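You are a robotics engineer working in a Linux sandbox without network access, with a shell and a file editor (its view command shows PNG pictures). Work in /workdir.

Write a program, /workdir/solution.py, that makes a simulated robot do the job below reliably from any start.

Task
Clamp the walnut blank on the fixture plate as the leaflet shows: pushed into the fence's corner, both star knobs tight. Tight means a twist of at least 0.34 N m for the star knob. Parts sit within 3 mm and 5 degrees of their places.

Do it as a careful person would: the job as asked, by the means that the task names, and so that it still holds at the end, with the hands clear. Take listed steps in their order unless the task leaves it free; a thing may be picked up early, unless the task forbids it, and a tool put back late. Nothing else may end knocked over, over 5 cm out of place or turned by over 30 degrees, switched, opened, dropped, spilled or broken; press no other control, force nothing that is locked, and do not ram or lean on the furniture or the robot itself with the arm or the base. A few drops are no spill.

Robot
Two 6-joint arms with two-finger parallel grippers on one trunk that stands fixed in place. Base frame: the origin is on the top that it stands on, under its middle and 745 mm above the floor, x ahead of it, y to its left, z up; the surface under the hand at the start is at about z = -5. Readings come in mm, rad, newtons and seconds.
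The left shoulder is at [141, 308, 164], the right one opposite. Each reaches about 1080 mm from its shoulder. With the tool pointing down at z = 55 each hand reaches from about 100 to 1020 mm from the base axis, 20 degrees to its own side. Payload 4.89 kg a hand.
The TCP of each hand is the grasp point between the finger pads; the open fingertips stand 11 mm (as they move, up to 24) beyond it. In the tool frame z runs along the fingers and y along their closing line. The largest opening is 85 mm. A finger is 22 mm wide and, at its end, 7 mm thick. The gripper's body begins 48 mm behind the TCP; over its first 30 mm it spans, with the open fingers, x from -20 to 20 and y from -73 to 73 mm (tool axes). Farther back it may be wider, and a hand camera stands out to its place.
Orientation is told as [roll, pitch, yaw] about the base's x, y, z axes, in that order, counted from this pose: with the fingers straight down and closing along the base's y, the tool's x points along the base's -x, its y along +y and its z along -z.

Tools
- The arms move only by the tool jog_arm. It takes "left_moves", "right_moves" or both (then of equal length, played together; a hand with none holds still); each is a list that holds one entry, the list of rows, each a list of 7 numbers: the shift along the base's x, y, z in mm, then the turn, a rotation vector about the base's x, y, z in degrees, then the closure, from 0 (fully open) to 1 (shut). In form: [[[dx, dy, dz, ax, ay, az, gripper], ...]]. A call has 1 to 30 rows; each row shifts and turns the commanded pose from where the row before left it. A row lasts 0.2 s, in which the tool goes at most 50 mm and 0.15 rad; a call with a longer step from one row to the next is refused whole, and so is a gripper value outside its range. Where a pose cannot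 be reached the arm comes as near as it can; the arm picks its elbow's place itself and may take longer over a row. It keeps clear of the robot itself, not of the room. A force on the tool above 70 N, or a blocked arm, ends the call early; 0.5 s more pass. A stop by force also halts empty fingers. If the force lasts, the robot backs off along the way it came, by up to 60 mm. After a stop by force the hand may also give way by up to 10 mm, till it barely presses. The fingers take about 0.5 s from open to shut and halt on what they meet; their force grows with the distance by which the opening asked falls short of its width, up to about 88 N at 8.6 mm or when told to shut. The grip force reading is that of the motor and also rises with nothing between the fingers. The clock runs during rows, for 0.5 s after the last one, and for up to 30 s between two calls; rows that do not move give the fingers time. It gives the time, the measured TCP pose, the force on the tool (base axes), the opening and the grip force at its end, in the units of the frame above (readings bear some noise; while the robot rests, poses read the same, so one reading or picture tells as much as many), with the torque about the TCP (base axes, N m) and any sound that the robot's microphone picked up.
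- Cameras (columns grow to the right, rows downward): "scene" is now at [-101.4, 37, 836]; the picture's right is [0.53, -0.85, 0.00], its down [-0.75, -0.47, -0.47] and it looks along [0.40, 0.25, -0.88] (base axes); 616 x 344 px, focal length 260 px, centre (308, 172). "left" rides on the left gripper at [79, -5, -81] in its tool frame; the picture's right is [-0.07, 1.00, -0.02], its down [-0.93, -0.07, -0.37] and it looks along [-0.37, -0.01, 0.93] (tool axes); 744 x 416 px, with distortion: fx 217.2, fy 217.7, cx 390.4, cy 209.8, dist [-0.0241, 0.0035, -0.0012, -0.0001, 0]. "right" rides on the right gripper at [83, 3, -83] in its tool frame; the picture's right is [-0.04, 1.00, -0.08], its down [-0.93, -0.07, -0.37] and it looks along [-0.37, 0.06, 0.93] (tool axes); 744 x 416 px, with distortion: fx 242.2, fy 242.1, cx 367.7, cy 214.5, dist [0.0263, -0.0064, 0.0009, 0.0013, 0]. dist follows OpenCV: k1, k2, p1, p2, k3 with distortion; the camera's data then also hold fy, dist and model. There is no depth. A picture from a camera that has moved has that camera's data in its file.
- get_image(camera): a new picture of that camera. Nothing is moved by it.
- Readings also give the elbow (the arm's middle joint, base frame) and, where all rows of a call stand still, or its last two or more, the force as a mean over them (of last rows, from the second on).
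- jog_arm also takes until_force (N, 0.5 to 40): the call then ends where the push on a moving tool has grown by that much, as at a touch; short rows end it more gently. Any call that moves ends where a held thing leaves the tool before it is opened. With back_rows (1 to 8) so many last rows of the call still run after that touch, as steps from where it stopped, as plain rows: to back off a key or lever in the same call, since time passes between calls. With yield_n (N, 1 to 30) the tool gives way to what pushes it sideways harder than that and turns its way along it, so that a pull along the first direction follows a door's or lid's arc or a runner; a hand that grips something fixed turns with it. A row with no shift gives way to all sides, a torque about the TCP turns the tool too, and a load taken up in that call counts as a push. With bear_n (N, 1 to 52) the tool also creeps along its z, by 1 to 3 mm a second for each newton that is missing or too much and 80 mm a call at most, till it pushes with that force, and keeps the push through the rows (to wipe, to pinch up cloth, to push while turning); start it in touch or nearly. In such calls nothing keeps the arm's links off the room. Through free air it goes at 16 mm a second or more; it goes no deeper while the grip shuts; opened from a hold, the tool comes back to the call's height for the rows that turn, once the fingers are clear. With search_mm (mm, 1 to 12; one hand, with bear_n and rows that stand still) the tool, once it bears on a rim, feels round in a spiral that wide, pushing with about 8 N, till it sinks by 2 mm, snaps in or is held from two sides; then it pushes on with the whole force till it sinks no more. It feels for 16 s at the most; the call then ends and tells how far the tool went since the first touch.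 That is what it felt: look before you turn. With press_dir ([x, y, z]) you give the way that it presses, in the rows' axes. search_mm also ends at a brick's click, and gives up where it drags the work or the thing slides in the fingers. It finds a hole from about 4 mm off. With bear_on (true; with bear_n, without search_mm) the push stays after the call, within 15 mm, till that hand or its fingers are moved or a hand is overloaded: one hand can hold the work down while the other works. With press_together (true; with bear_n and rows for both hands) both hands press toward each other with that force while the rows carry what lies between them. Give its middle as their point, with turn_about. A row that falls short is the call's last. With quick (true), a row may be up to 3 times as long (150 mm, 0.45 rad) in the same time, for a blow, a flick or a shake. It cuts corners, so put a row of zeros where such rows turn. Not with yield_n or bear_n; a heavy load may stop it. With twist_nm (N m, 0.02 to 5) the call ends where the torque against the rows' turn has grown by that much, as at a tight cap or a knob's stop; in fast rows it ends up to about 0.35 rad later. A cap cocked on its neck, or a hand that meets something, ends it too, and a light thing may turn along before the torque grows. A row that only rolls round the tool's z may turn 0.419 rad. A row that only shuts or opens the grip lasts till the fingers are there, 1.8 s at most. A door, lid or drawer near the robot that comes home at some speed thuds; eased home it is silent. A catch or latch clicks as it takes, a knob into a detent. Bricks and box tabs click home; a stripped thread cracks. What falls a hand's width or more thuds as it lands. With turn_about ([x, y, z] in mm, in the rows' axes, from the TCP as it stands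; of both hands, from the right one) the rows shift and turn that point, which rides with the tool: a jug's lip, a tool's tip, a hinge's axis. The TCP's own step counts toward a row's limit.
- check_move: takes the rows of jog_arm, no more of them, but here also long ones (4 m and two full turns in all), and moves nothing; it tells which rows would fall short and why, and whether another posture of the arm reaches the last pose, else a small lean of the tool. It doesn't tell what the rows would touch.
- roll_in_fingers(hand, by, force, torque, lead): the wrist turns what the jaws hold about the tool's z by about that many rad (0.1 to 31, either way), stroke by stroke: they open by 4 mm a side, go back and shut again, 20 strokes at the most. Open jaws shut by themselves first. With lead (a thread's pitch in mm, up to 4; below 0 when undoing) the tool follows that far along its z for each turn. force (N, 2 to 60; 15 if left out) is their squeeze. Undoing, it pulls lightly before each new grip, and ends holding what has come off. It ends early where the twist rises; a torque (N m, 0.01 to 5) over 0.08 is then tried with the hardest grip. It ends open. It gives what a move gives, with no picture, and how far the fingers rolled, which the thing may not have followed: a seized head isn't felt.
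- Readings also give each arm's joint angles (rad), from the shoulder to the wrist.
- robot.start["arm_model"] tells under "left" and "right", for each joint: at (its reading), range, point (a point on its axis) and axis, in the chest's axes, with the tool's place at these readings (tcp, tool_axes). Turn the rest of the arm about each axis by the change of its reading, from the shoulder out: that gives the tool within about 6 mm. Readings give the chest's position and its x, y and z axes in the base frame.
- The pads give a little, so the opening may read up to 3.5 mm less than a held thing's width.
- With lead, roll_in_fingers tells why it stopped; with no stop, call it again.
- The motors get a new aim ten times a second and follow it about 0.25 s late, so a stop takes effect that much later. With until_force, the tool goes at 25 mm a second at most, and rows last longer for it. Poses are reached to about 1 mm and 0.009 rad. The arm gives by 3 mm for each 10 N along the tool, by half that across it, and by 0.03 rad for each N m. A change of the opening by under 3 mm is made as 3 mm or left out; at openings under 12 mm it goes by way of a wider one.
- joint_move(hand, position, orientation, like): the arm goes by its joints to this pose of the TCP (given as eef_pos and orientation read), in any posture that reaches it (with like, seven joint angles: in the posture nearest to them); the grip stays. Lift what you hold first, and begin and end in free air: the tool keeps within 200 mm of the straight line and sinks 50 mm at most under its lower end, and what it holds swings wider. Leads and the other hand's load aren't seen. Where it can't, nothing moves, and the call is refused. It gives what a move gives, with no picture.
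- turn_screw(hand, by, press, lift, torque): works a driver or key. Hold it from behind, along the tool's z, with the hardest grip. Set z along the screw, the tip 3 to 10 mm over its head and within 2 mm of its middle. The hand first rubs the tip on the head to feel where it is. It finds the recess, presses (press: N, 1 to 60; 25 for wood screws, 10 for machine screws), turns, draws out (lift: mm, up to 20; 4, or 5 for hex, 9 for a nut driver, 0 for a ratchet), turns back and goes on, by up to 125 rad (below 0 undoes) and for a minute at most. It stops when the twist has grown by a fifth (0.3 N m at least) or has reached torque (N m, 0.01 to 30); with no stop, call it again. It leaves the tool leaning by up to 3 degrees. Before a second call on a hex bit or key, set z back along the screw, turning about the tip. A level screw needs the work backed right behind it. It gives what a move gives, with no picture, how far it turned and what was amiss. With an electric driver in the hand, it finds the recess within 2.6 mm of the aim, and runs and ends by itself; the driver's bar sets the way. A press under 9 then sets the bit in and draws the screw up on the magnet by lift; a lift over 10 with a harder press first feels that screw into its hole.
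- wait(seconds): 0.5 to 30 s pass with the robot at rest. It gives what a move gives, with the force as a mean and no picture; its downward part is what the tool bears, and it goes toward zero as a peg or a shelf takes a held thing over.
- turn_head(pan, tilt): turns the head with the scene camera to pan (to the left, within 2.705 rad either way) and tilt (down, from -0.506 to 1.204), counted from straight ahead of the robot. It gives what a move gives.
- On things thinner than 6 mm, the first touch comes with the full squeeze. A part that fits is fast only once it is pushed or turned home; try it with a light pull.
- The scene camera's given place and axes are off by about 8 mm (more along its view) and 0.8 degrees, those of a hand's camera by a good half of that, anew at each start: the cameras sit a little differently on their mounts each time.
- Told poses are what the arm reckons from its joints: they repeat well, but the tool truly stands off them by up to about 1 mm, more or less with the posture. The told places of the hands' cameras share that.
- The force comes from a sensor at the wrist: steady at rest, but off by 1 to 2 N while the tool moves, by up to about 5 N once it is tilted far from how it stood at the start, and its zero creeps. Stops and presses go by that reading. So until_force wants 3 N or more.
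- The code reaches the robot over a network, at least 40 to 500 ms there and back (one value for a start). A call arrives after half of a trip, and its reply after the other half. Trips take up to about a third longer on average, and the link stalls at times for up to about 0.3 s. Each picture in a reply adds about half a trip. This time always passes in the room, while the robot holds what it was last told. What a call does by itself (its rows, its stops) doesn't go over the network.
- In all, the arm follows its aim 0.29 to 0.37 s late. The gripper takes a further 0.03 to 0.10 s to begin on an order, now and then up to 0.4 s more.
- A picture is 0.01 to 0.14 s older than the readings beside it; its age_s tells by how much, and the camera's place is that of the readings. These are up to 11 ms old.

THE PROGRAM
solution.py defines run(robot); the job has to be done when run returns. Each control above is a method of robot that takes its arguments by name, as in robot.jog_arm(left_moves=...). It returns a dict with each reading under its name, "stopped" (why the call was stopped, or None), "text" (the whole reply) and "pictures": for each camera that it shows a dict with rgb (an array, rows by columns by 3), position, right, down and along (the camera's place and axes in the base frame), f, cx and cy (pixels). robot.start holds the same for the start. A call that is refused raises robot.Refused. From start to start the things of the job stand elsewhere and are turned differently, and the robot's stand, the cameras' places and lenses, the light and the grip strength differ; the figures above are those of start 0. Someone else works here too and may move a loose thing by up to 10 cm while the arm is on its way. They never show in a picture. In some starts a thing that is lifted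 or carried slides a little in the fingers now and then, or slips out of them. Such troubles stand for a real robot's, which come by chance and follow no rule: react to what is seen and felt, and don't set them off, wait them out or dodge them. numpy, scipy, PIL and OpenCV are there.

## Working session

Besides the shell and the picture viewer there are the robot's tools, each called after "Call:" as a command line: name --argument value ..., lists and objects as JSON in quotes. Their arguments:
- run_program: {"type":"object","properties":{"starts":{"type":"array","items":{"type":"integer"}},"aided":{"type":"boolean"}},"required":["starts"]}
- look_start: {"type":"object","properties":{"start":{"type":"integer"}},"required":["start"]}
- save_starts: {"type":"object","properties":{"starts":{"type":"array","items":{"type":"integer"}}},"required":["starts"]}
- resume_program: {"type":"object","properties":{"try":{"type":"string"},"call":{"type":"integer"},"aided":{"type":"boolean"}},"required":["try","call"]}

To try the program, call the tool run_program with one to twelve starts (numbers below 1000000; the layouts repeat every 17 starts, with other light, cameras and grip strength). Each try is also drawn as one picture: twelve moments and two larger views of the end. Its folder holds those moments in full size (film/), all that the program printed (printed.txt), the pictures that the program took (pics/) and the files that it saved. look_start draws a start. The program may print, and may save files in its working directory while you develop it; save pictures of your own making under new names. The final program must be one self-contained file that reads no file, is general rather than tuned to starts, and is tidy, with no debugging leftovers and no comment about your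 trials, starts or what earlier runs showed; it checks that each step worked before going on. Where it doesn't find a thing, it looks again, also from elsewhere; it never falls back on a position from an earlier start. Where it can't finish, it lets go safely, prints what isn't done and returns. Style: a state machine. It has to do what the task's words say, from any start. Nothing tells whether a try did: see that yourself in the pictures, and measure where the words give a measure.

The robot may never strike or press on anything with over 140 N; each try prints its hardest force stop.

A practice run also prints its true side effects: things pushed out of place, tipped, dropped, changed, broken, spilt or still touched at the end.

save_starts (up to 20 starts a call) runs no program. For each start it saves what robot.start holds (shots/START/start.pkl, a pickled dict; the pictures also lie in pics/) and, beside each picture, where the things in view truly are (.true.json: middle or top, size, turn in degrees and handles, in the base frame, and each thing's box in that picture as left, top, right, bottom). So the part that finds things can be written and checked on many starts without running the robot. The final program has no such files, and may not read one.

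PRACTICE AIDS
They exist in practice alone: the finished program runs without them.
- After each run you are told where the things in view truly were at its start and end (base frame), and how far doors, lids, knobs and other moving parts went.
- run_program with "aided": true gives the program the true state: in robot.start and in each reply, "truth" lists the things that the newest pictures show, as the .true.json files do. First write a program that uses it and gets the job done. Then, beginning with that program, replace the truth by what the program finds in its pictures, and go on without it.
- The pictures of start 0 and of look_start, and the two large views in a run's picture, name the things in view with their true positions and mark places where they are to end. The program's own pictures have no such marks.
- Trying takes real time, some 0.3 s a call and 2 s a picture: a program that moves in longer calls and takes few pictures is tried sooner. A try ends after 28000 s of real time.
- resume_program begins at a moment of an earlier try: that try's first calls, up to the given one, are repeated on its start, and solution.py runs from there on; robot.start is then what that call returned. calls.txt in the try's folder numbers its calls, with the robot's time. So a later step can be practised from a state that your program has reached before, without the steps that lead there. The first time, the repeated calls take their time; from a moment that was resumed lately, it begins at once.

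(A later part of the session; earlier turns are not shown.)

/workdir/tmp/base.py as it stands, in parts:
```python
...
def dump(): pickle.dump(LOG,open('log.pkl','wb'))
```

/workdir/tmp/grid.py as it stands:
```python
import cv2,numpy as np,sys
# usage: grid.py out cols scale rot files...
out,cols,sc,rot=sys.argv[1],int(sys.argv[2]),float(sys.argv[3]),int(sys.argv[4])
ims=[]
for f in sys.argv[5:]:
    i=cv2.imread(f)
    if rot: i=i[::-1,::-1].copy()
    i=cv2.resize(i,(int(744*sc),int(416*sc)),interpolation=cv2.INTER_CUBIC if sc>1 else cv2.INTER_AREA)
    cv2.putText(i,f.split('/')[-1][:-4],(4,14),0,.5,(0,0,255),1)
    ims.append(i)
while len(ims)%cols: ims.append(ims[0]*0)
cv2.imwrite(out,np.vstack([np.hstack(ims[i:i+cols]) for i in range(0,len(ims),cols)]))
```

Call:
run_program --starts '[0]' --aided true

```text
start 0: the program ran to its end; ended at 146 s after 138 calls; force stops 0; side effects: none; picture: runs/006_start0/film.png
truly, at the start (base frame, mm): corner fence middle [498.0, 606.0, 0.0], turned -106.0 degrees; walnut blank middle [401.0, 698.0, 3.0], turned 83.0 degrees; locating pin middle [484.0, 181.0, 14.0], turned 125.0 degrees; heel post middle [46.0, 91.0, 15.0], turned 105.0 degrees; clamp arm middle [431.0, 203.0, -1.0], turned -38.0 degrees; thick washer middle [526.0, 414.0, 5.0], turned 168.0 degrees; locating pin middle [499.0, 64.0, 14.0], turned 31.0 degrees; heel post middle [489.0, 253.0, 15.0], turned -160.0 degrees; clamp arm middle [431.0, 112.0, -1.0], turned 66.0 degrees; thick washer middle [509.0, 336.0, 5.0], turned 168.0 degrees; star knob middle [328.0, 50.0, 6.0], turned 145.0 degrees; fixture leaflet middle [673.0, 341.0, 121.0], turned -102.0 degrees; red gear middle [310.0, -41.0, 12.0], turned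 148.0 degrees; short spacer middle [371.0, -121.0, -2.0], turned 153.0 degrees; short spacer middle [404.0, -155.0, -2.0], turned -149.0 degrees; tall spacer middle [289.0, -121.0, 5.0], turned -164.0 degrees
truly, at the end (base frame, mm): corner fence middle [498.0, 606.0, 0.0], turned -106.0 degrees; walnut blank middle [401.0, 698.0, 3.0], turned 83.0 degrees; locating pin middle [484.0, 181.0, 14.0], turned 125.0 degrees; heel post middle [46.0, 91.0, 15.0], turned 105.0 degrees; clamp arm middle [431.0, 203.0, -1.0], turned -38.0 degrees; thick washer middle [526.0, 414.0, 5.0], turned 168.0 degrees; locating pin middle [499.0, 64.0, 14.0], turned 31.0 degrees; heel post middle [489.0, 253.0, 15.0], turned -160.0 degrees; clamp arm middle [431.0, 112.0, -1.0], turned 66.0 degrees; thick washer middle [509.0, 336.0, 5.0], turned 168.0 degrees; star knob middle [328.0, 50.0, 6.0], turned 145.0 degrees; star knob middle [193.0, 361.0, 6.0], turned -165.0 degrees; gear toy leaflet middle [498.0, -460.0, 121.0], turned -102.0 degrees; short spacer middle [393.0, -213.0, -2.0], turned 136.0 degrees; tall spacer middle [292.0, -216.0, 5.0], turned 168.0 degrees; short spacer middle [404.0, -155.0, -2.0], turned -149.0 degrees
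.0]}, {'name': 'tall spacer', 'centre': [303.0, -165.0, 5.0], 'size': [21.0, 21.0, 21.0], 'yaw': 168.0, 'tilt': 0, 'foot_top_z': [-5.0, 16.0]}], 'pictures': {}}
{'stopped': None, 'text': 'every row is in reach', 'every row is in reach': '', 'truth': [{'name': 'corner fence', 'centre': [498.0, 606.0, 0.0], 'size': [176.0, 67.0, 11.0], 'yaw': -106.0, 'tilt': 0, 'foot_top_z': [-5.0, 6.0]}, {'name': 'walnut blank', 'centre': [401.0, 698.0, 3.0], 'size': [157.0, 52.0, 17.0], 'yaw': 83.0, 'tilt': 0, 'foot_top_z': [-5.0, 11.0]}, {'name': 'locating pin', 'centre': [484.0, 181.0, 14.0], 'size': [11.0, 11.0, 39.0], 'yaw': 125.0, 'tilt': 0, 'foot_top_z': [-5.0, 34.0]}, {'name': 'heel post', 'centre': [46.0, 91.0, 15.0], 'size': [20.0, 20.0, 41.0], 'yaw': 105.0, 'tilt': 0, 'foot_top_z': [-5.0, 35.0]}, {'name': 'clamp arm', 'centre': [431.0, 203.0, -1.0], 'size': [22.0, 78.0, 9.0], 'yaw': -38.0, 'tilt': 0, 'foot_top_z': [-5.0, 4.0]}, {'name': 'thick washer', 'centre': [526.0, 414.0, 5.0], 'size': [22.0, 22.0, 5.0], 'yaw': 168.0, 'tilt': 0, 'foot_top_z': [3.0, 7.0]}, {'name': 'locating pin', 'centre': [499.0, 64.0, 14.0], 'size': [11.0, 11.0, 39.0], 'yaw': 31.0, 'tilt': 0, 'foot_top_z': [-5.0, 34.0]}, {'name': 'heel post', 'centre': [489.0, 253.0, 15.0], 'size': [20.0, 20.0, 41.0], 'yaw': -160.0, 'tilt': 0, 'foot_top_z': [-5.0, 35.0]}, {'name': 'clamp arm', 'centre': [431.0, 112.0, -1.0], 'size': [22.0, 78.0, 9.0], 'yaw': 66.0, 'tilt': 0, 'foot_top_z': [-5.0, 4.0]}, {'name': 'thick washer', 'centre': [509.0, 336.0, 5.0], 'size': [22.0, 22.0, 5.0], 'yaw': 168.0, 'tilt': 0, 'foot_top_z': [3.0, 7.0]}, {'name': 'star knob', 'centre': [328.0, 50.0, 6.0], 'size': [47.0, 48.0, 23.0], 'yaw': 145.0, 'tilt': 0, 'foot_top_z': [-5.0, 18.0], 'handles': [[329.0, 49.0, 12.0]]}, {'name': 'gear toy leaflet',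 'centre': [498.0, -460.0, 121.0], 'size': [399.0, 183.0, 252.0], 'yaw': -102.0, 'tilt': 0, 'foot_top_z': [-5.0, 247.0]}, {'name': 'short spacer', 'centre': [393.0, -213.0, -2.0], 'size': [21.0, 21.0, 7.0], 'yaw': 136.0, 'tilt': 0, 'foot_top_z': [-5.0, 2.0]}, {'name': 'tall spacer', 'centre': [292.0, -216.0, 5.0], 'size': [21.0, 21.0, 21.0], 'yaw': 168.0, 'tilt': 0, 'foot_top_z': [-5.0, 16.0]}, {'name': 'short spacer', 'centre': [404.0, -155.0, -2.0], 'size': [21.0, 21.0, 7.0], 'yaw': -149.0, 'tilt': 0, 'foot_top_z': [-5.0, 2.0]}, {'name': 'tall spacer', 'centre': [303.0, -165.0, 5.0], 'size': [21.0, 21.0, 21.0], 'yaw': 168.0, 'tilt': 0, 'foot_top_z': [-5.0, 16.0]}], 'pictures': {}}
```

```bash
cd /workdir; d=$(ls -d runs/* | tail -1); ls $d; head -14 $d/printed.txt | cut -c1-200; ls $d/pics/*left.png | wc -l; python3 tmp/grid.py tmp/a.png 3 0.9 1 $(ls $d/pics/*left.png | sed -n '3p;8p;11p;13p;17p;20p;22p;25p;27p;29p;32p;35p')
```

```text
calls.txt
film
film.png
log.pkl
pics
printed.txt
solution.py
[ 400 -300  350][0, 0, 0] 3.0 [ 399.9 -299.7  350.6] [0.1 0.  0. ] F [-0.1, -0.2, -0.5] T [0.01, 0.0, 0.01] gap 85.2 0.0 None []
[430 500 200][0, 0, 0] 4.4 [430.  500.7 199.7] [ 0.1 -0.1  0. ] F [0.6, -0.1, 0.0] T [0.04, 0.1, -0.01] gap 85.2 0.0 None []
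[430 400 150](0, 0, 0) 5.9 [429.8 399.4 150.3] [0.2 0.  0. ] F [-0.2, 0.0, 0.4] T [-0.01, -0.01, 0.01] gap 85.2 0.1 None []
  wait 7.0 [429.7 399.6 150.3] [0. 0. 0.] F [-0.4, -0.2, 0.3] T [0.03, -0.05, 0.0] gap 85.2 0.0 None []
[400 400 100](0, 0, -12) 8.5 [400.1 400.1  99.7] [ -0.1   0.  -12. ] F [0.9, -0.2, -0.1] T [0.05, 0.13, 0.0] gap 85.2 0.1 None []
  wait 9.6 [399.9 400.1  99.7] [ -0.1   0.1 -12. ] F [0.7, 0.0, 0.0] T [0.02, 0.1, 0.0] gap 85.2 0.1 None []
[370 440 130](0, 0, 70) 12.9 [370.4 439.8 130.3] [-0.2  0.1 69.9] F [-0.3, -0.8, 0.0] T [0.13, -0.05, -0.02] gap 85.2 0.0 None []
  wait 14.1 [370.5 439.8 130.3] [-0.2  0.1 69.8] F [0.0, -0.8, 0.0] T [0.13, -0.01, -0.01] gap 85.2 0.1 None []
[330 400 130](0, 0, 150) 17.2 [330.4 399.4 130.2] [  0.   -0.2 150.4] F [0.3, 0.6, 0.1] T [-0.07, 0.05, -0.01] gap 85.2 0.1 None []
  wait 18.3 [330.4 399.5 130.2] [  0.   -0.2 150.4] F [0.4, 0.3, -0.1] T [-0.04, 0.08, -0.01] gap 85.2 0.0 None []
[370 440 200](0, 0, 40) 22.2 [370.  440.1 200.1] [ 0.1 -0.1 39.9] F [-0.1, -1.0, -0.2] T [0.14, -0.03, -0.02] gap 85.2 0.1 None []
  wait 23.3 [369.9 440.1 200. ] [ 0.1 -0.1 40. ] F [0.4, -0.6, -0.2] T [0.07, 0.05, -0.02] gap 85.2 0.1 None []
[370 370 130](0, 0, -90) 27.8 [370.  370.5 130.4] [  0.    0.3 -90.4] F [0.1, -0.5, 0.4] T [0.08, 0.02, 0.0] gap 85.2 0.1 None []
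  wait 28.9 [370.  370.6 130.3] [  0.    0.3 -90.3] F [0.1, -0.4, 0.4] T [0.06, 0.03, 0.0] gap 85.2 0.1 None []
45
```

View /workdir/tmp/a.png

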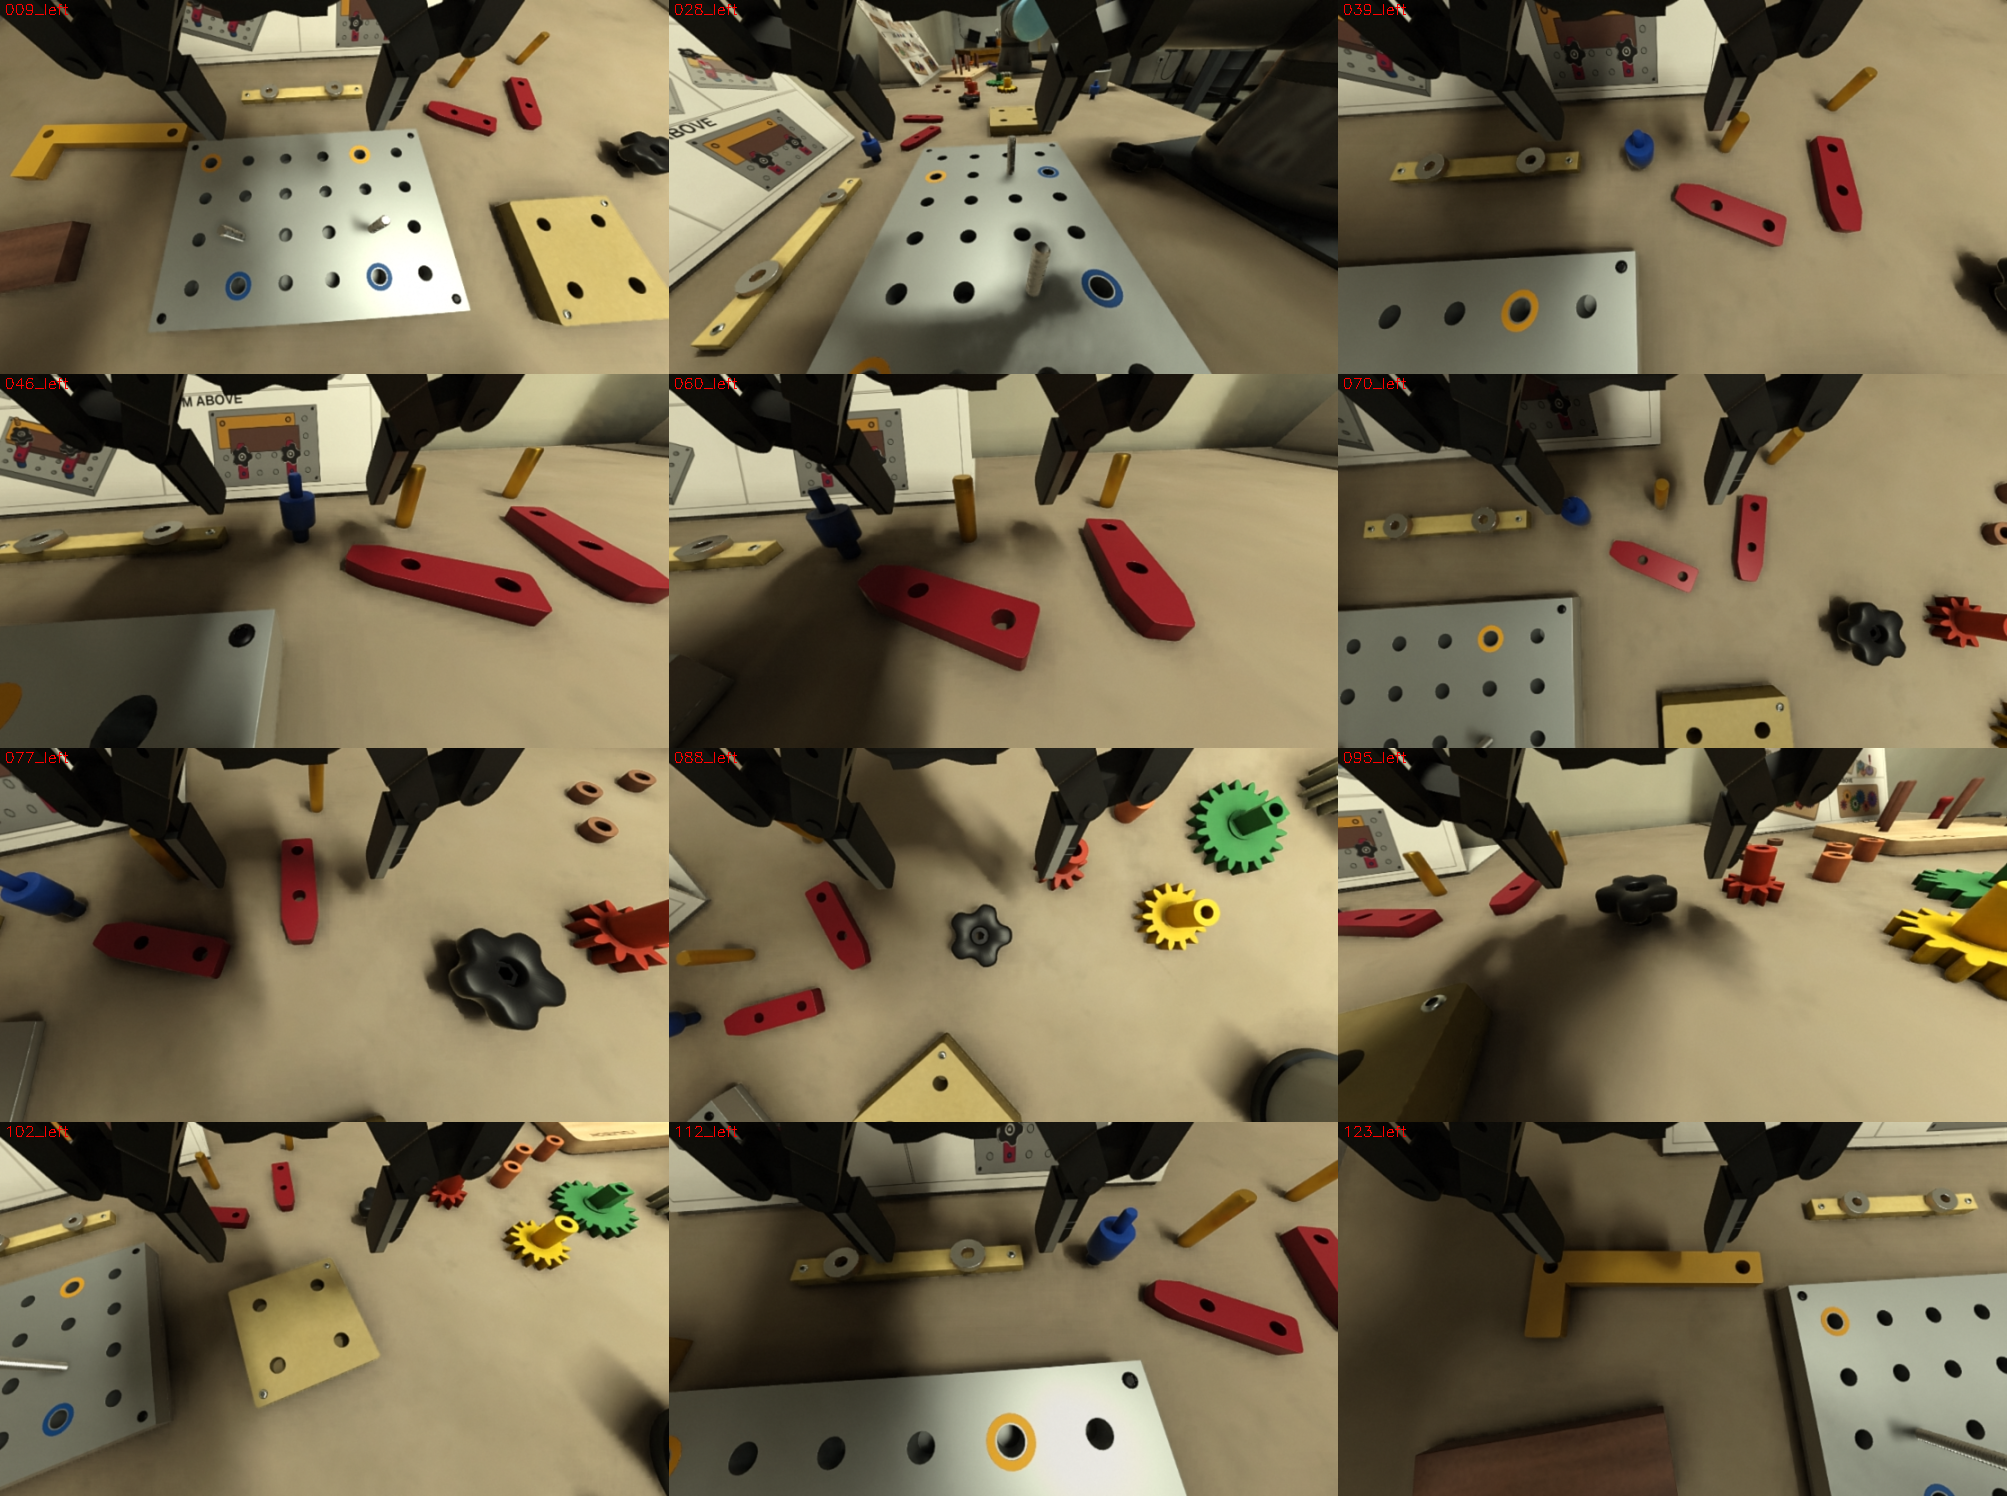

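```bash
cd /workdir
grep -o "'text': '[^']*'" runs/006_start0/printed.txt; grep -o "'text': \"[^\"]*\"" runs/006_start0/printed.txt; tail -18 runs/006_start0/printed.txt | head -15 | cut -c1-160 | grep wait
python3 - <<'E'
import pickle,cv2,numpy as np
L=pickle.load(open('runs/006_start0/log.pkl','rb'))
print([(i,l['tag']) for i,l in enumerate(L)])
def crop(i,x,y,w=120,h=100,s=5):
    im=L[i]['o']['pictures']['left']['rgb'][::-1,::-1,::-1]
    return cv2.resize(im[y-h//2:y+h//2,x-w//2:x+w//2],None,fx=s,fy=s,interpolation=cv2.INTER_CUBIC)
a=[crop(11,330,145),crop(15,330,145),crop(25,330,165),crop(6,412,290),crop(23,345,205),crop(30,330,145)]
g=np.vstack([np.hstack(a[:3]),np.hstack(a[3:])])
cv2.imwrite('tmp/a.png',(255*(g/255.)**.6).astype(np.uint8))
E
```

```text
'text': 'every row is in reach'
'text': "left hand would fall short: row 1 (row 1: the arm would meet the robot's body; short by 125.0 mm and 0.0 rad; no clear posture reaches the last pose from here)"
'text': "left hand would fall short: row 4, 5 (row 4: the arm would meet the robot's body; short by 43.0 mm and 0.0 rad; no clear posture reaches the last pose from here)"
  wait 128.9 [401.1 697.6 250.3] [ 0.2 -0.1 20.1] F [-0.1, -0.4, -0.5] T [0.07, -0.01, -0.02] gap 68.4 0.0 None []
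  wait 131.5 [401.1 697.6 250.3] [ 0.1 -0.1 20.1] F [-0.2, -0.2, -0.1] T [0.04, -0.02, -0.02] gap 51.2 0.2 None []
  wait 134.3 [401.1 697.6 250.3] [ 0.1 -0.1 20.1] F [-0.2, -0.3, -0.5] T [0.04, -0.02, -0.03] gap 34.4 0.0 None []
  wait 136.9 [401.1 697.6 250.3] [ 0.1 -0.1 20.1] F [-0.2, -0.2, -0.4] T [0.03, -0.01, -0.02] gap 25.2 0.0 None []
  wait 139.6 [401.1 697.6 250.3] [ 0.1 -0.1 20.1] F [-0.1, -0.3, -0.4] T [0.05, 0.0, -0.02] gap 17.2 0.0 None []
  wait 142.5 [401.1 697.6 250.3] [ 0.2 -0.1 20.1] F [-0.1, -0.4, -0.5] T [0.07, -0.01, -0.03] gap 8.4 0.2 None []
  wait 145.2 [401.1 697.6 250.3] [ 0.1 -0.1 20.1] F [-0.1, 0.0, -0.6] T [0.01, -0.01, -0.02] gap 0.0 69.4 None []
[(0, 'plate'), (1, 'plate'), (2, 'plate'), (3, 'plate'), (4, 'plate'), (5, 'plate'), (6, 'plate'), (7, 'plate'), (8, 'post'), (9, 'post'), (10, 'post'), (11, 'post'), (12, 'post'), (13, 'pin'), (14, 'pin'), (15, 'pin'), (16, 'pin'), (17, 'arm'), (18, 'arm'), (19, 'arm'), (20, 'arm'), (21, 'arm'), (22, 'knob'), (23, 'knob'), (24, 'knob'), (25, 'knob'), (26, 'knob'), (27, 'washer'), (28, 'washer'), (29, 'washer'), (30, 'washer'), (31, 'washer'), (32, 'fence'), (33, 'fence'), (34, 'fence'), (35, 'fence'), (36, 'fence'), (37, 'grip'), (38, 'grip'), (39, 'grip'), (40, 'grip'), (41, 'grip'), (42, 'grip'), (43, 'grip')]
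```

View /workdir/tmp/a.png

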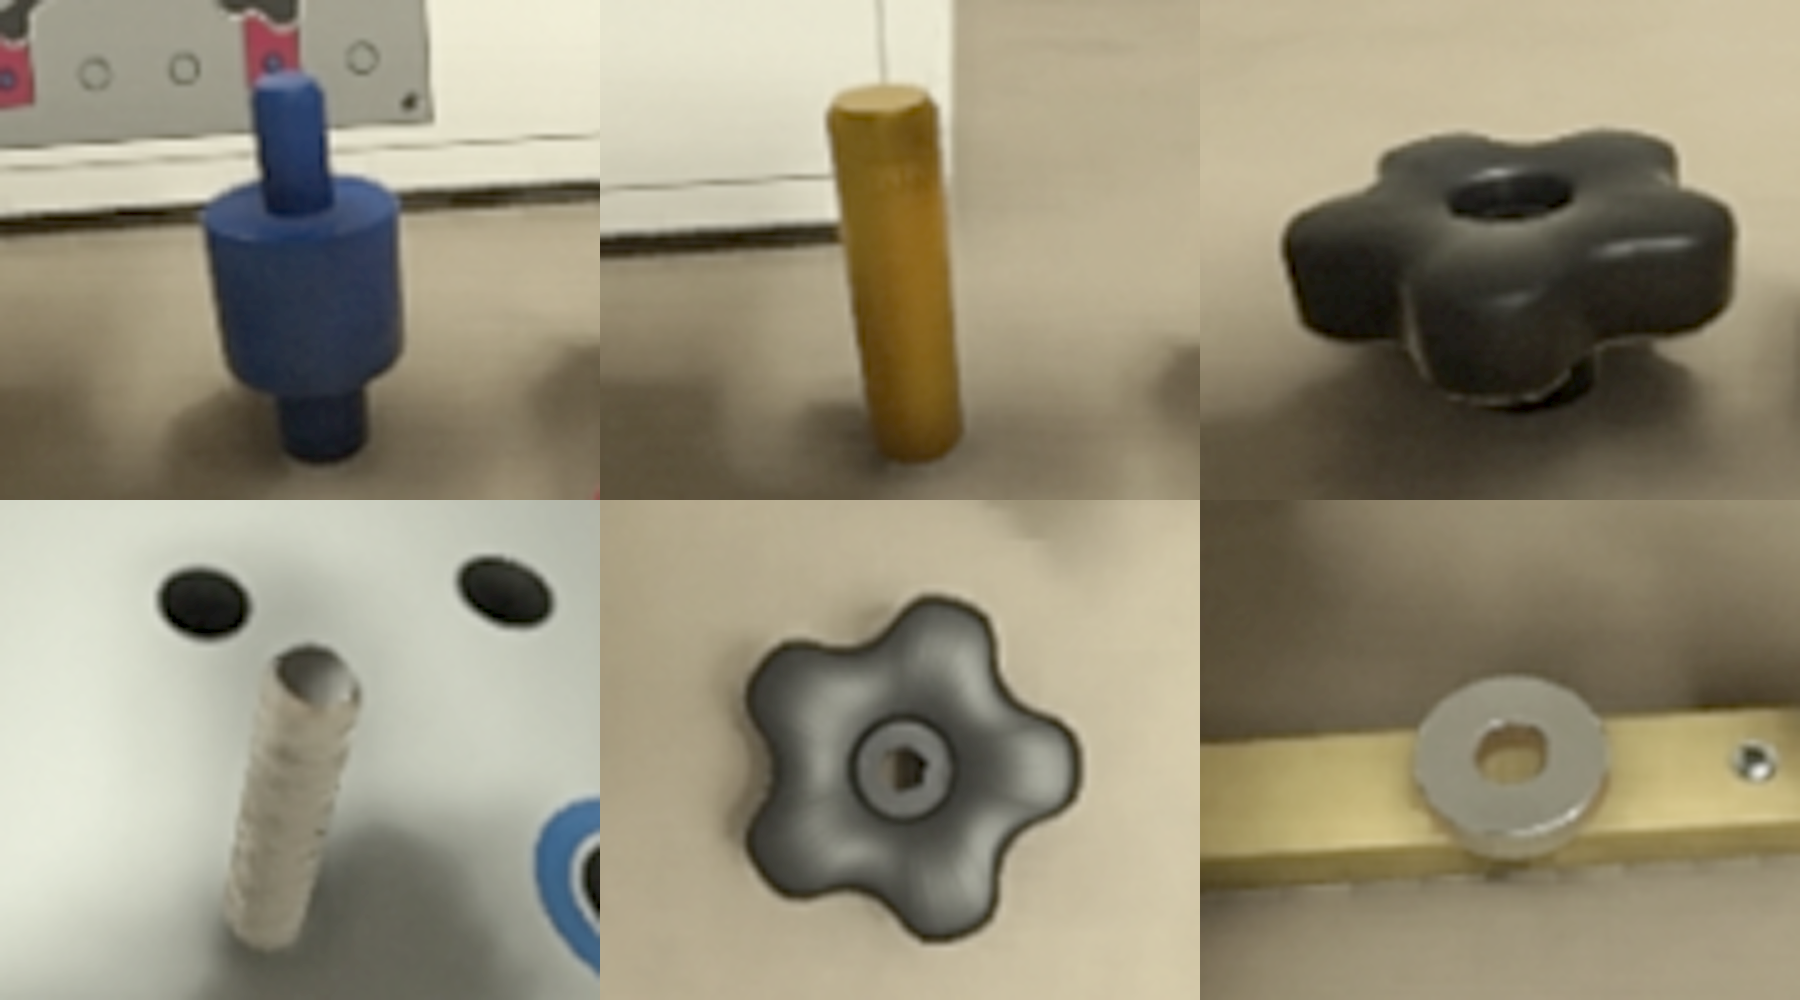

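```bash
cd /workdir; mkdir -p src; cat > src/a_head.py <<'E'
"""Clamp the walnut blank on the fixture plate, in the order of the leaflet.

Lengths are in mm and angles in rad. A pose is a 4 x 4 matrix, in the base frame unless its name says otherwise.
"""
import itertools
import math
from functools import cached_property, lru_cache

import cv2
import numpy as np
from scipy.spatial.transform import Rotation

X, Y, Z = np.eye(3)
DEG = math.pi / 180


# ---------------------------------------------------------------- geometry

def turn(vector):
    """The rotation matrix of a rotation vector."""
    return cv2.Rodrigues(np.array(vector, float))[0]


def turn_vector(rotation):
    return Rotation.from_matrix(rotation).as_rotvec()


def pose(position=(0, 0, 0), rotation=None):
    result = np.eye(4)
    result[:3, 3] = position
    if rotation is not None:
        result[:3, :3] = rotation
    return result


def inverse(frame):
    return pose(-frame[:3, 3] @ frame[:3, :3], frame[:3, :3].T)


def carry(frame, points):
    return np.asarray(points, float) @ frame[:3, :3].T + frame[:3, 3]


def shifted(frame, shift):
    return pose(frame[:3, 3] + shift, frame[:3, :3])


def nudged(frame, step):
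    """The frame shifted by step[:3] and turned about its own origin by step[3:6], in its parent's axes."""
    return pose(frame[:3, 3] + step[:3], turn(step[3:6]) @ frame[:3, :3])


def heading(frame):
    return math.atan2(frame[1, 0], frame[0, 0])


def wrap(angle, period=2 * math.pi):
    return (angle + period / 2) % period - period / 2


def length(vector):
    return float(np.linalg.norm(vector))


def unit(vector):
    return vector / np.maximum(np.linalg.norm(vector, axis=-1, keepdims=True), 1e-9)


def circle(radius, z, x=0.0, y=0.0, count=24):
    angles = np.arange(count) * 2 * math.pi / count
    return np.column_stack([x + radius * np.cos(angles), y + radius * np.sin(angles), np.full(count, z)])


def lathe(profile, x=0.0, y=0.0, count=24):
    return np.vstack([circle(radius, z, x, y, count) for radius, z in profile])


def prism(outline, low, high):
    return np.array([(x, y, z) for z in (low, high) for x, y in outline], float)


def box(xs, ys, zs):
    return np.array(list(itertools.product(xs, ys, zs)), float)


def solve(residuals, spread, start=None, rounds=3, soft=0.5):
    """Robust least squares for unknowns that are expected within `spread` of zero; a spread of 0 fixes one."""
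    spread = np.asarray(spread, float)
    free = np.flatnonzero(spread)
    value = np.zeros(len(spread)) if start is None else np.array(start, float)
    for _ in range(rounds):
        now = residuals(value)
        slope = np.empty((len(now), len(free)))
        for column, index in enumerate(free):
            probe = value.copy()
            probe[index] += 1e-3 * spread[index]
            slope[:, column] = (residuals(probe) - now) / 1e-3
        step = np.zeros(len(free))
        for _ in range(4):
            weighted = slope.T / (1 + ((now + slope @ step) / soft) ** 2) / (2 * soft) ** 2
            step = -np.linalg.solve(weighted @ slope + np.eye(len(free)), weighted @ now + value[free] / spread[free])
        value[free] += step * spread[free]
    return value


E
cat > src/c_vision.py <<'E'
# ---------------------------------------------------------------- pictures and contour fitting

TINTS = {"red": (1.0, -1.0, 0.0), "blue": (-1.0, 0.0, 1.0), "yellow": (0.3, 0.7, -1.0),
         "dark": (-0.33, -0.33, -0.33), "brown": (1.7, -2.3, 0.0)}


class Mount:
    """How a camera truly sits, against the place that the robot tells for it."""

    def __init__(self):
        self.error = np.zeros(6)
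        self.calibrated = False


class View:
    """One picture with its camera; for a hand's camera also the tool's pose and the fingers' gap."""

    def __init__(self, picture, mount, tool=None, gap=None):
        self.raw = np.ascontiguousarray(picture["rgb"], np.uint8)
        self.height, self.width = self.raw.shape[:2]
        axes = np.column_stack([picture["right"], picture["down"], picture["along"]])
        self.told = pose(picture["position"], Rotation.from_matrix(axes).as_matrix())
        self.focal = np.array([picture["f"], picture.get("fy", picture["f"])], float)
        self.centre = np.array([picture["cx"], picture["cy"]], float) - PIXEL_SHIFT
        self.distortion = np.array(picture.get("dist", np.zeros(5)), float)
        self.mount, self.tool, self.gap = mount, tool, gap

    @property
    def eye(self):
        return self.told @ nudged(np.eye(4), self.mount.error)

    def smooth(self, blur=0.7):
        return cv2.GaussianBlur(self.raw.astype(np.float32), (0, 0), blur)

    def tint(self, name, blur=0.7):
        return np.log(self.smooth(blur) + 8) @ np.array(TINTS[name], np.float32)

    def flat(self, points, eye=None):
        """Points on the undistorted image plane at unit distance."""
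        eye = self.eye if eye is None else eye
        local = (points - eye[:3, 3]) @ eye[:3, :3]
        return np.clip(local[..., :2] / np.maximum(local[..., 2:], 1e-3), -30, 30)

    def pixels(self, flat):
        k1, k2, p1, p2, k3 = self.distortion
        x, y = flat[..., 0], flat[..., 1]
        square = x * x + y * y
        fade = np.minimum(1, 4.5 / np.maximum(square, 1e-9))
        near = square * fade
        radial = 1 + near * (k1 + near * (k2 + near * k3))
        bent = np.stack([x * radial + fade * (2 * p1 * x * y + p2 * (square + 2 * x * x)),
                         y * radial + fade * (p1 * (square + 2 * y * y) + 2 * p2 * x * y)], axis=-1)
        return bent * self.focal + self.centre

    def project(self, points, eye=None):
        return self.pixels(self.flat(np.asarray(points, float), eye))

    def rays(self, pixels):
        flat = (np.asarray(pixels, float) - self.centre) / self.focal
        for _ in range(8):
            flat = flat + (pixels - self.pixels(flat)) / self.focal
        return unit(np.concatenate([flat, np.ones_like(flat[..., :1])], axis=-1)) @ self.eye[:3, :3].T

    def on_level(self, pixels, z):
        """Where the rays of these pixels meet the level z."""
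        rays, origin = self.rays(pixels), self.eye[:3, 3]
        return origin + rays * (z - origin[2]) / np.minimum(rays[..., 2:], -0.02)

    @cached_property
    def open_area(self):
        """The pixels that the camera's own hand doesn't cover."""
        covered = np.zeros((self.height, self.width), np.uint8)
        if self.tool is not None:
            for piece in hand_pieces(self.gap):
                self.paint(covered, carry(self.tool, piece))
            margin = 5 if self.mount.calibrated else 25
            covered = cv2.dilate(covered, np.ones((margin, margin), np.uint8))
        covered[:2] = covered[-2:] = covered[:, :2] = covered[:, -2:] = 1
        return covered == 0

    def paint(self, image, corners, origin=(0, 0), value=1):
        hull = cv2.convexHull(np.round((self.project(corners) - origin) * 8).astype(np.int32))
        cv2.fillConvexPoly(image, hull, value, shift=3)

    def lookup(self, image, pixels):
        column = np.clip(np.round(pixels[..., 0]).astype(int), 0, self.width - 1)
        row = np.clip(np.round(pixels[..., 1]).astype(int), 0, self.height - 1)
        return image[row, column]

    def shows(self, points):
        return self.lookup(self.open_area, self.project(points))


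def hull_order(flat):
    return cv2.convexHull(flat.astype(np.float32), returnPoints=False)[:, 0]


def depth_inside(points, polygon):
    """How far points lie inside a convex, counter-clockwise polygon; negative outside."""
    along = unit(np.roll(polygon, -1, axis=0) - polygon)
    inward = np.column_stack([-along[:, 1], along[:, 0]])
    return (points @ inward.T - np.sum(polygon * inward, axis=1)).min(axis=1)


class Contour:
    """Points along the outline of a shape in one view, each with the picture's edge that lies nearest."""

    def __init__(self, view, shape, corners, reach, hidden_by=(), spacing=1.5):
        self.view = view
        flat = view.flat(corners) * view.focal[0]
        eye = view.eye[:3, 3]
        hulls = [piece[hull_order(flat[piece])] for piece in shape.pieces]
        loops = [(hull, shape.tint, True) for hull in hulls]
        for rim, tint in shape.rims:
            a, b, c = corners[rim[[0, len(rim) // 3, 2 * len(rim) // 3]]]
            if unit(np.cross(b - a, c - a)) @ unit(eye - a) > 0.25:
                loops.append((rim[::-1], tint, False))
        first = np.concatenate([loop for loop, _, _ in loops] + [[]]).astype(int)
        second = np.concatenate([np.roll(loop, -1) for loop, _, _ in loops] + [[]]).astype(int)
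        owner = np.repeat(np.arange(len(loops)), [len(loop) for loop, _, _ in loops]).astype(int)
        sides = np.linalg.norm(flat[second] - flat[first], axis=1)
        ends = np.cumsum(sides)
        marks = np.arange(spacing / 2, sides.sum(), max(spacing, sides.sum() / 900))
        side = np.minimum(np.searchsorted(ends, marks), len(sides) - 1)
        first, second, owner = first[side], second[side], owner[side]
        share = (1 - (ends[side] - marks) / sides[side])[:, None]
        points = flat[first] * (1 - share) + flat[second] * share
        along = unit(flat[second] - flat[first])
        outward = np.column_stack([along[:, 1], -along[:, 0]])
        pixels = view.pixels(points / view.focal[0])
        keep = view.lookup(view.open_area, pixels)
        outer = np.array([is_outer for _, _, is_outer in loops], bool)[owner]
        for hull in hulls if len(hulls) > 1 else []:
            keep &= ~outer | (depth_inside(points + 0.7 * outward, flat[hull]) < 0)
        for piece in hidden_by:
            cover = view.flat(piece) * view.focal[0]
            keep &= depth_inside(points, cover[hull_order(cover)]) < -2
        along = unit(view.pixels((points + along) / view.focal[0]) - pixels)[keep]
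        self.first, self.second, self.share, self.outer = first[keep], second[keep], share[keep], outer[keep]
        self.normals = np.column_stack([along[:, 1], -along[:, 0]])
        self.pixels = pixels[keep]
        self.offsets, self.found = np.zeros(keep.sum()), np.zeros(keep.sum(), bool)
        if keep.any():
            self._find_edges(np.array([tint for _, tint, _ in loops])[owner[keep]], along, reach)
        self.edges = self.pixels + self.normals * self.offsets[:, None]

    def _find_edges(self, tints, along, reach):
        steps = np.arange(-math.ceil(reach) - 2, math.ceil(reach) + 2.1, 0.5)
        grid = self.pixels[:, None] + self.normals[:, None] * steps[:, None]
        low = np.maximum(grid.min(axis=(0, 1)).astype(int) - 5, 0)
        high = grid.max(axis=(0, 1)).astype(int) + 6
        patch = cv2.GaussianBlur(self.view.raw[low[1]:high[1], low[0]:high[0]].astype(np.float32), (0, 0), 0.6)
        profile = sum(cv2.remap(patch, (grid - low + along[:, None] * aside).astype(np.float32), None,
                                cv2.INTER_CUBIC, borderMode=cv2.BORDER_REPLICATE) for aside in (-0.7, 0, 0.7)) / 3
        profile = np.maximum(profile, 0)
        slope = np.linalg.norm(profile[:, 5:-1] + profile[:, 4:-2] - profile[:, 2:-4] - profile[:, 1:-5], axis=2) / 3
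        logs = np.log(profile + 8)
        change = logs[:, 1:-7] - logs[:, 7:-1]
        contrast = np.where(tints.any(axis=1)[:, None], np.einsum("nsc,nc->ns", change, tints),
                            np.linalg.norm(change, axis=2))
        before, here, after = slope[:, :-2], slope[:, 1:-1], slope[:, 2:]
        steps = steps[4:-4]
        sharp = here / (profile[:, 4:-4].mean(axis=2) + 25)
        merit = np.sqrt(sharp) * np.clip(contrast, 0, 0.6) * np.exp(-(steps / reach) ** 2)
        merit *= (here >= before) & (here > after) & (contrast > 0.07) & (sharp > 0.03) & (np.abs(steps) <= reach)
        best = np.arange(len(merit)), merit.argmax(axis=1)
        bend = np.minimum(before[best] - 2 * here[best] + after[best], -1e-6)
        self.found = merit[best] > 0
        self.offsets = (steps[best[1]] + 0.25 * (before[best] - after[best]) / bend) * self.found

    def misses(self, corners, eye=None):
        """How many pixels the outline with these corners lies off each edge that was found."""
        points = corners[self.first] * (1 - self.share) + corners[self.second] * self.share
        return np.sum((self.view.project(points, eye) - self.edges) * self.normals, axis=1)[self.found]

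    @property
    def hits(self):
        return self.found & (np.abs(self.offsets) < 0.9)


def fit(views, shape, place, spread, reaches=(5, 3, 2), hidden_by=(), start=None):
    """Fit the unknowns of place(unknowns, view) -> corners to the views' edges.

    Returns the unknowns and the share of the outline that lies on an edge.
    """
    value = np.zeros(len(spread)) if start is None else start
    for reach in reaches:
        contours = [Contour(view, shape, place(value, view), reach, hidden_by) for view in views]
        value = solve(lambda trial: np.concatenate([c.misses(place(trial, c.view)) for c in contours]),
                      spread, value, rounds=1, soft=max(0.35, reach / 5))
    hits = np.concatenate([Contour(view, shape, place(value, view), 1.5, hidden_by).hits for view in views])
    return value, hits.sum() / max(len(hits), 12)


def fit_pose(views, shape, frame, spread, reaches=(5, 3, 2), hidden_by=()):
    step, support = fit(views, shape, lambda trial, _: carry(nudged(frame, trial), shape.corners),
                        spread, reaches, hidden_by)
    return nudged(frame, step), support


E
cat > src/b_shapes.py <<'E'
# ---------------------------------------------------------------- shapes
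PIXEL_SHIFT = 0.0

class Shape:
    """A union of convex pieces, with rims: circles that show as an edge from the side where they run anticlockwise.

    A tint weighs the logs of red, green and blue so that they are higher inside an outline than outside.
    """

    def __init__(self, pieces, tint=(0, 0, 0), rims=(), scale=1.0):
        groups = list(pieces) + [rim for rim, _ in rims]
        self.corners = np.vstack(groups) * scale
        indices = np.split(np.arange(len(self.corners)), np.cumsum([len(group) for group in groups])[:-1])
        self.pieces = indices[:len(pieces)]
        self.rims = [(index, rim_tint) for index, (_, rim_tint) in zip(indices[len(pieces):], rims)]
        self.tint = tint

    def placed(self, frame):
        corners = carry(frame, self.corners)
        return [corners[piece] for piece in self.pieces]


def hand_pieces(gap):
    return [box((-20,20),(-75,75),(-100,11))]


E
cat > dev.py <<'E'
"""dev helper: loads the source pieces into one namespace"""
import glob,pickle,sys,time
for _f in sorted(glob.glob('/workdir/src/*.py')):
    exec(compile(open(_f).read(),_f,'exec'))
np.set_printoptions(precision=2,suppress=True,linewidth=160)
def tool_of(r,h):
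    return pose(r[h+'_eef_pos'],Rotation.from_euler('xyz',r[h+'_orientation']).as_matrix()@np.diag([-1.,1,-1]))
def load_log(path,mounts=None):
    mounts=mounts or {h:Mount() for h in('left','right','scene')}
    out=[]
    for l in pickle.load(open(path,'rb')):
        h=l['hand'];v=View(l['o']['pictures'][h],mounts[h],*((tool_of(l['r'],h),l['r'][h+'_finger_gap']) if h!='scene' else ()))
        v.tag=l['tag'];v.hand=h;v.truth=l['o'].get('truth');v.r=l['r'];out.append(v)
    return out
def overlay(view,items,size=400,pad=15,gamma=.7,box_=None):
    cs=[Contour(view,s,c,2) for s,c in items]
    P=np.vstack([view.project(c) for s,c in items])
    lo=P.min(0)-pad;hi=P.max(0)+pad;c=(lo+hi)/2;w=min(max(hi-lo),760)
    if box_: c=np.array(box_[:2]);w=box_[2]
    k=size/w;M=np.array([[k,0,size/2-k*c[0]],[0,k,size/2-k*c[1]]])
    im=cv2.warpAffine(view.raw[:,:,::-1].copy(),M,(size,size),flags=cv2.INTER_CUBIC)
    im=(255*(im/255.)**gamma).astype(np.uint8)
    for C in cs:
        for p,h in zip(C.pixels,C.hits):
            q=M@[*p,1];cv2.circle(im,(int(round(q[0])),int(round(q[1]))),1,(0,255,0) if h else (255,0,255),-1)
    return im[::-1,::-1].copy() if view.tool is not None else im
def sheet(ims,cols,path='/workdir/tmp/a.png'):
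    ims=list(ims)
    while len(ims)%cols: ims.append(ims[0]*0)
    cv2.imwrite(path,np.vstack([np.hstack(ims[i:i+cols]) for i in range(0,len(ims),cols)]))
def topdown(view,z,xr,yr,res):
    xs=np.arange(xr[1],xr[0],-res);ys=np.arange(yr[1],yr[0],-res)
    G=np.stack([*np.meshgrid(xs,ys,indexing='ij'),np.full((len(xs),len(ys)),z)],-1)
    return cv2.remap(view.raw[:,:,::-1].copy(),view.project(G).astype(np.float32),None,cv2.INTER_CUBIC)
E
cat > tmp/cal0.py <<'E'
from dev import *
V=load_log('runs/006_start0/log.pkl');m=V[0].mount
v=V[1]
# ring centres read off the rotated 0.9-scale montage
px=np.array([(211,162),(359,154),(238,286),(379,276)])/.9;px=np.array([743,415])-px
P=v.on_level(px,14);print(P,length(P[0]-P[1])/4,length(P[2]-P[3])/3)
def plate(p,rh=5.6,ro=10.5):
    rims=[]
    for i in range(4):
        for j in range(6):
            x,y=(1.5-i)*p,(2.5-j)*p
            if (i,j) in((2,1),(2,4)):continue
            if (i,j) in((0,0),(0,4)):rims.append((circle(ro,0,x,y),TINTS['yellow']))
            elif (i,j) in((3,1),(3,4)):rims.append((circle(ro,0,x,y),TINTS['blue']))
            else: rims.append((circle(rh,0,x,y),TINTS['dark']))
    return Shape([],rims=rims)
p0=length(P[0]-P[1])/4
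Q=np.array([(1.5,2.5),(1.5,-1.5),(-1.5,1.5),(-1.5,-1.5)])*p0
A,_=cv2.estimateAffinePartial2D(Q,P[:,:2].copy(),ransacReprojThreshold=20)
F=pose([*A[:,2],14],turn(Z*math.atan2(A[1,0],A[0,0])))
S=plate(p0)
use=V[:8]+[V[i] for i in(18,27,28,32,33)]
for PS in (0,.5):
  cs=[]
  for v in use:
    v.centre=np.array([390.4,209.8])-PS
    best=max((fit_pose([v],S,shifted(F,(dx,dy,0)),[10,10,10,.02,.02,.03],(6,4,3,2,2)) for dx in(-6,0,6) for dy in (-6,0,6)),key=lambda r:r[1])
    if PS==0:print(best[0][:3,3],turn_vector(best[0][:3,:3])/DEG,round(best[1],2))
    cs.append(Contour(v,S,carry(best[0],S.corners),2))
  def res(x):
    C=carry(nudged(F,x[6:12]),plate(p0+x[12],5.6+x[13],10.5+x[14]).corners)
    return np.concatenate([c.misses(C,nudged(c.view.told,x[15+6*i:21+6*i])@nudged(np.eye(4),x[:6])) for i,c in enumerate(cs)])
  x=solve(res,[5,5,5,.01,.01,.01,10,10,10,.01,.01,.05,2,1,1]+[.4,.4,.4,.001,.001,.001]*len(cs),rounds=4,soft=.3)
  print('mount',x[:3],x[3:6]/DEG,'plate',nudged(F,x[6:12])[:3,3],turn_vector(nudged(F,x[6:12])[:3,:3])/DEG,p0+x[12],5.6+x[13],10.5+x[14],'res',np.median(abs(res(x))))
  if PS==0:
    print(x[15:].reshape(-1,6)*[1,1,1,57.3,57.3,57.3])
    pickle.dump((x[:6],nudged(F,x[6:12])),open('tmp/cal0.pkl','wb'))
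E
export PYTHONPATH=/workdir; time python3 tmp/cal0.py
```

```text
Traceback (most recent call last):
  File "/workdir/tmp/cal0.py", line 1, in <module>
    from dev import *
  File "/workdir/dev.py", line 4, in <module>
    exec(compile(open(_f).read(),_f,'exec'))
    ~~~~^^^^^^^^^^^^^^^^^^^^^^^^^^^^^^^^^^^^
  File "/workdir/src/a_head.py", line 9, in <module>
    import cv2
ModuleNotFoundError: No module named 'cv2'

real	0m0.057s
user	0m0.032s
sys	0m0.016s
```

```bash
cd /workdir; echo $PYTHONPATH; cat > py <<'E'
#!/bin/bash
export PYTHONPATH=/workdir:$PYTHONPATH OMP_NUM_THREADS=1 OPENBLAS_NUM_THREADS=1
exec python3 "$@"
E
chmod +x py; time ./py tmp/cal0.py
```

```text
[[437.34 490.33  14.  ]
 [404.77 348.49  14.  ]
 [321.34 478.53  14.  ]
 [298.41 371.33  14.  ]] 36.381844324140665 36.54406893107305
[362.12 412.46  14.86] [  0.38   0.4  -12.42] 1.0
[363.11 412.9   14.36] [  0.43   0.04 -12.44] 0.94
[359.99 405.14  14.25] [ -0.37   0.44 -12.45] 0.98
[367.1  400.37  14.26] [ -0.58  -0.14 -12.41] 1.0
[358.63 408.53  14.86] [  0.06   0.41 -12.44] 1.0
[371.31 411.61  14.28] [  0.23  -0.5  -12.43] 0.99
[371.78 409.78  11.73] [  0.2   -0.6  -12.05] 0.86
[362.4  413.83  16.74] [  0.36  -0.21 -12.53] 1.0
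[365.43 410.17  16.46] [  0.47   0.27 -12.55] 0.98
[363.84 410.06  15.79] [  0.54   0.07 -12.4 ] 0.93
[363.41 411.82  15.34] [  0.6    0.22 -12.41] 0.97
[364.53 416.29  12.61] [  0.46   0.22 -12.41] 0.96
[364.6  416.2   12.94] [  0.45   0.27 -12.49] 0.93
mount [-3.57  3.05 -0.61] [-0.39 -0.35 -0.28] plate [366.15 407.35  13.38] [ -0.01  -0.06 -12.29] 36.93783809620368 5.641219591702759 10.135176529573693 res 0.08494742916674866
[[ 0.08  0.1   0.07  0.   -0.01 -0.  ]
 [ 0.05  0.04 -0.26  0.   -0.01  0.01]
 [-0.18 -0.02 -0.04  0.   -0.    0.02]
 [ 0.16  0.05 -0.03  0.   -0.01  0.  ]
 [-0.04  0.14  0.25  0.02 -0.01  0.01]
 [ 0.05 -0.03  0.21 -0.    0.    0.01]
 [-0.11  0.04 -0.12 -0.02 -0.02 -0.02]
 [ 0.18 -0.03 -0.05 -0.   -0.02 -0.01]
 [-0.2  -0.09  0.1   0.01  0.03  0.01]
 [ 0.11 -0.14 -0.13 -0.   -0.01 -0.01]
 [-0.06  0.12 -0.1  -0.04  0.   -0.  ]
 [ 0.09 -0.08  0.16  0.02  0.04 -0.  ]
 [-0.14 -0.11 -0.06  0.    0.01 -0.01]]
mount [-3.88  2.71 -0.35] [-0.34 -0.38 -0.28] plate [366.11 407.37  13.19] [ -0.03  -0.03 -12.29] 36.94409078441806 5.642318282618472 10.136482068426869 res 0.08451760518128953
real	0m9.487s
user	0m9.000s
sys	0m0.359s
```

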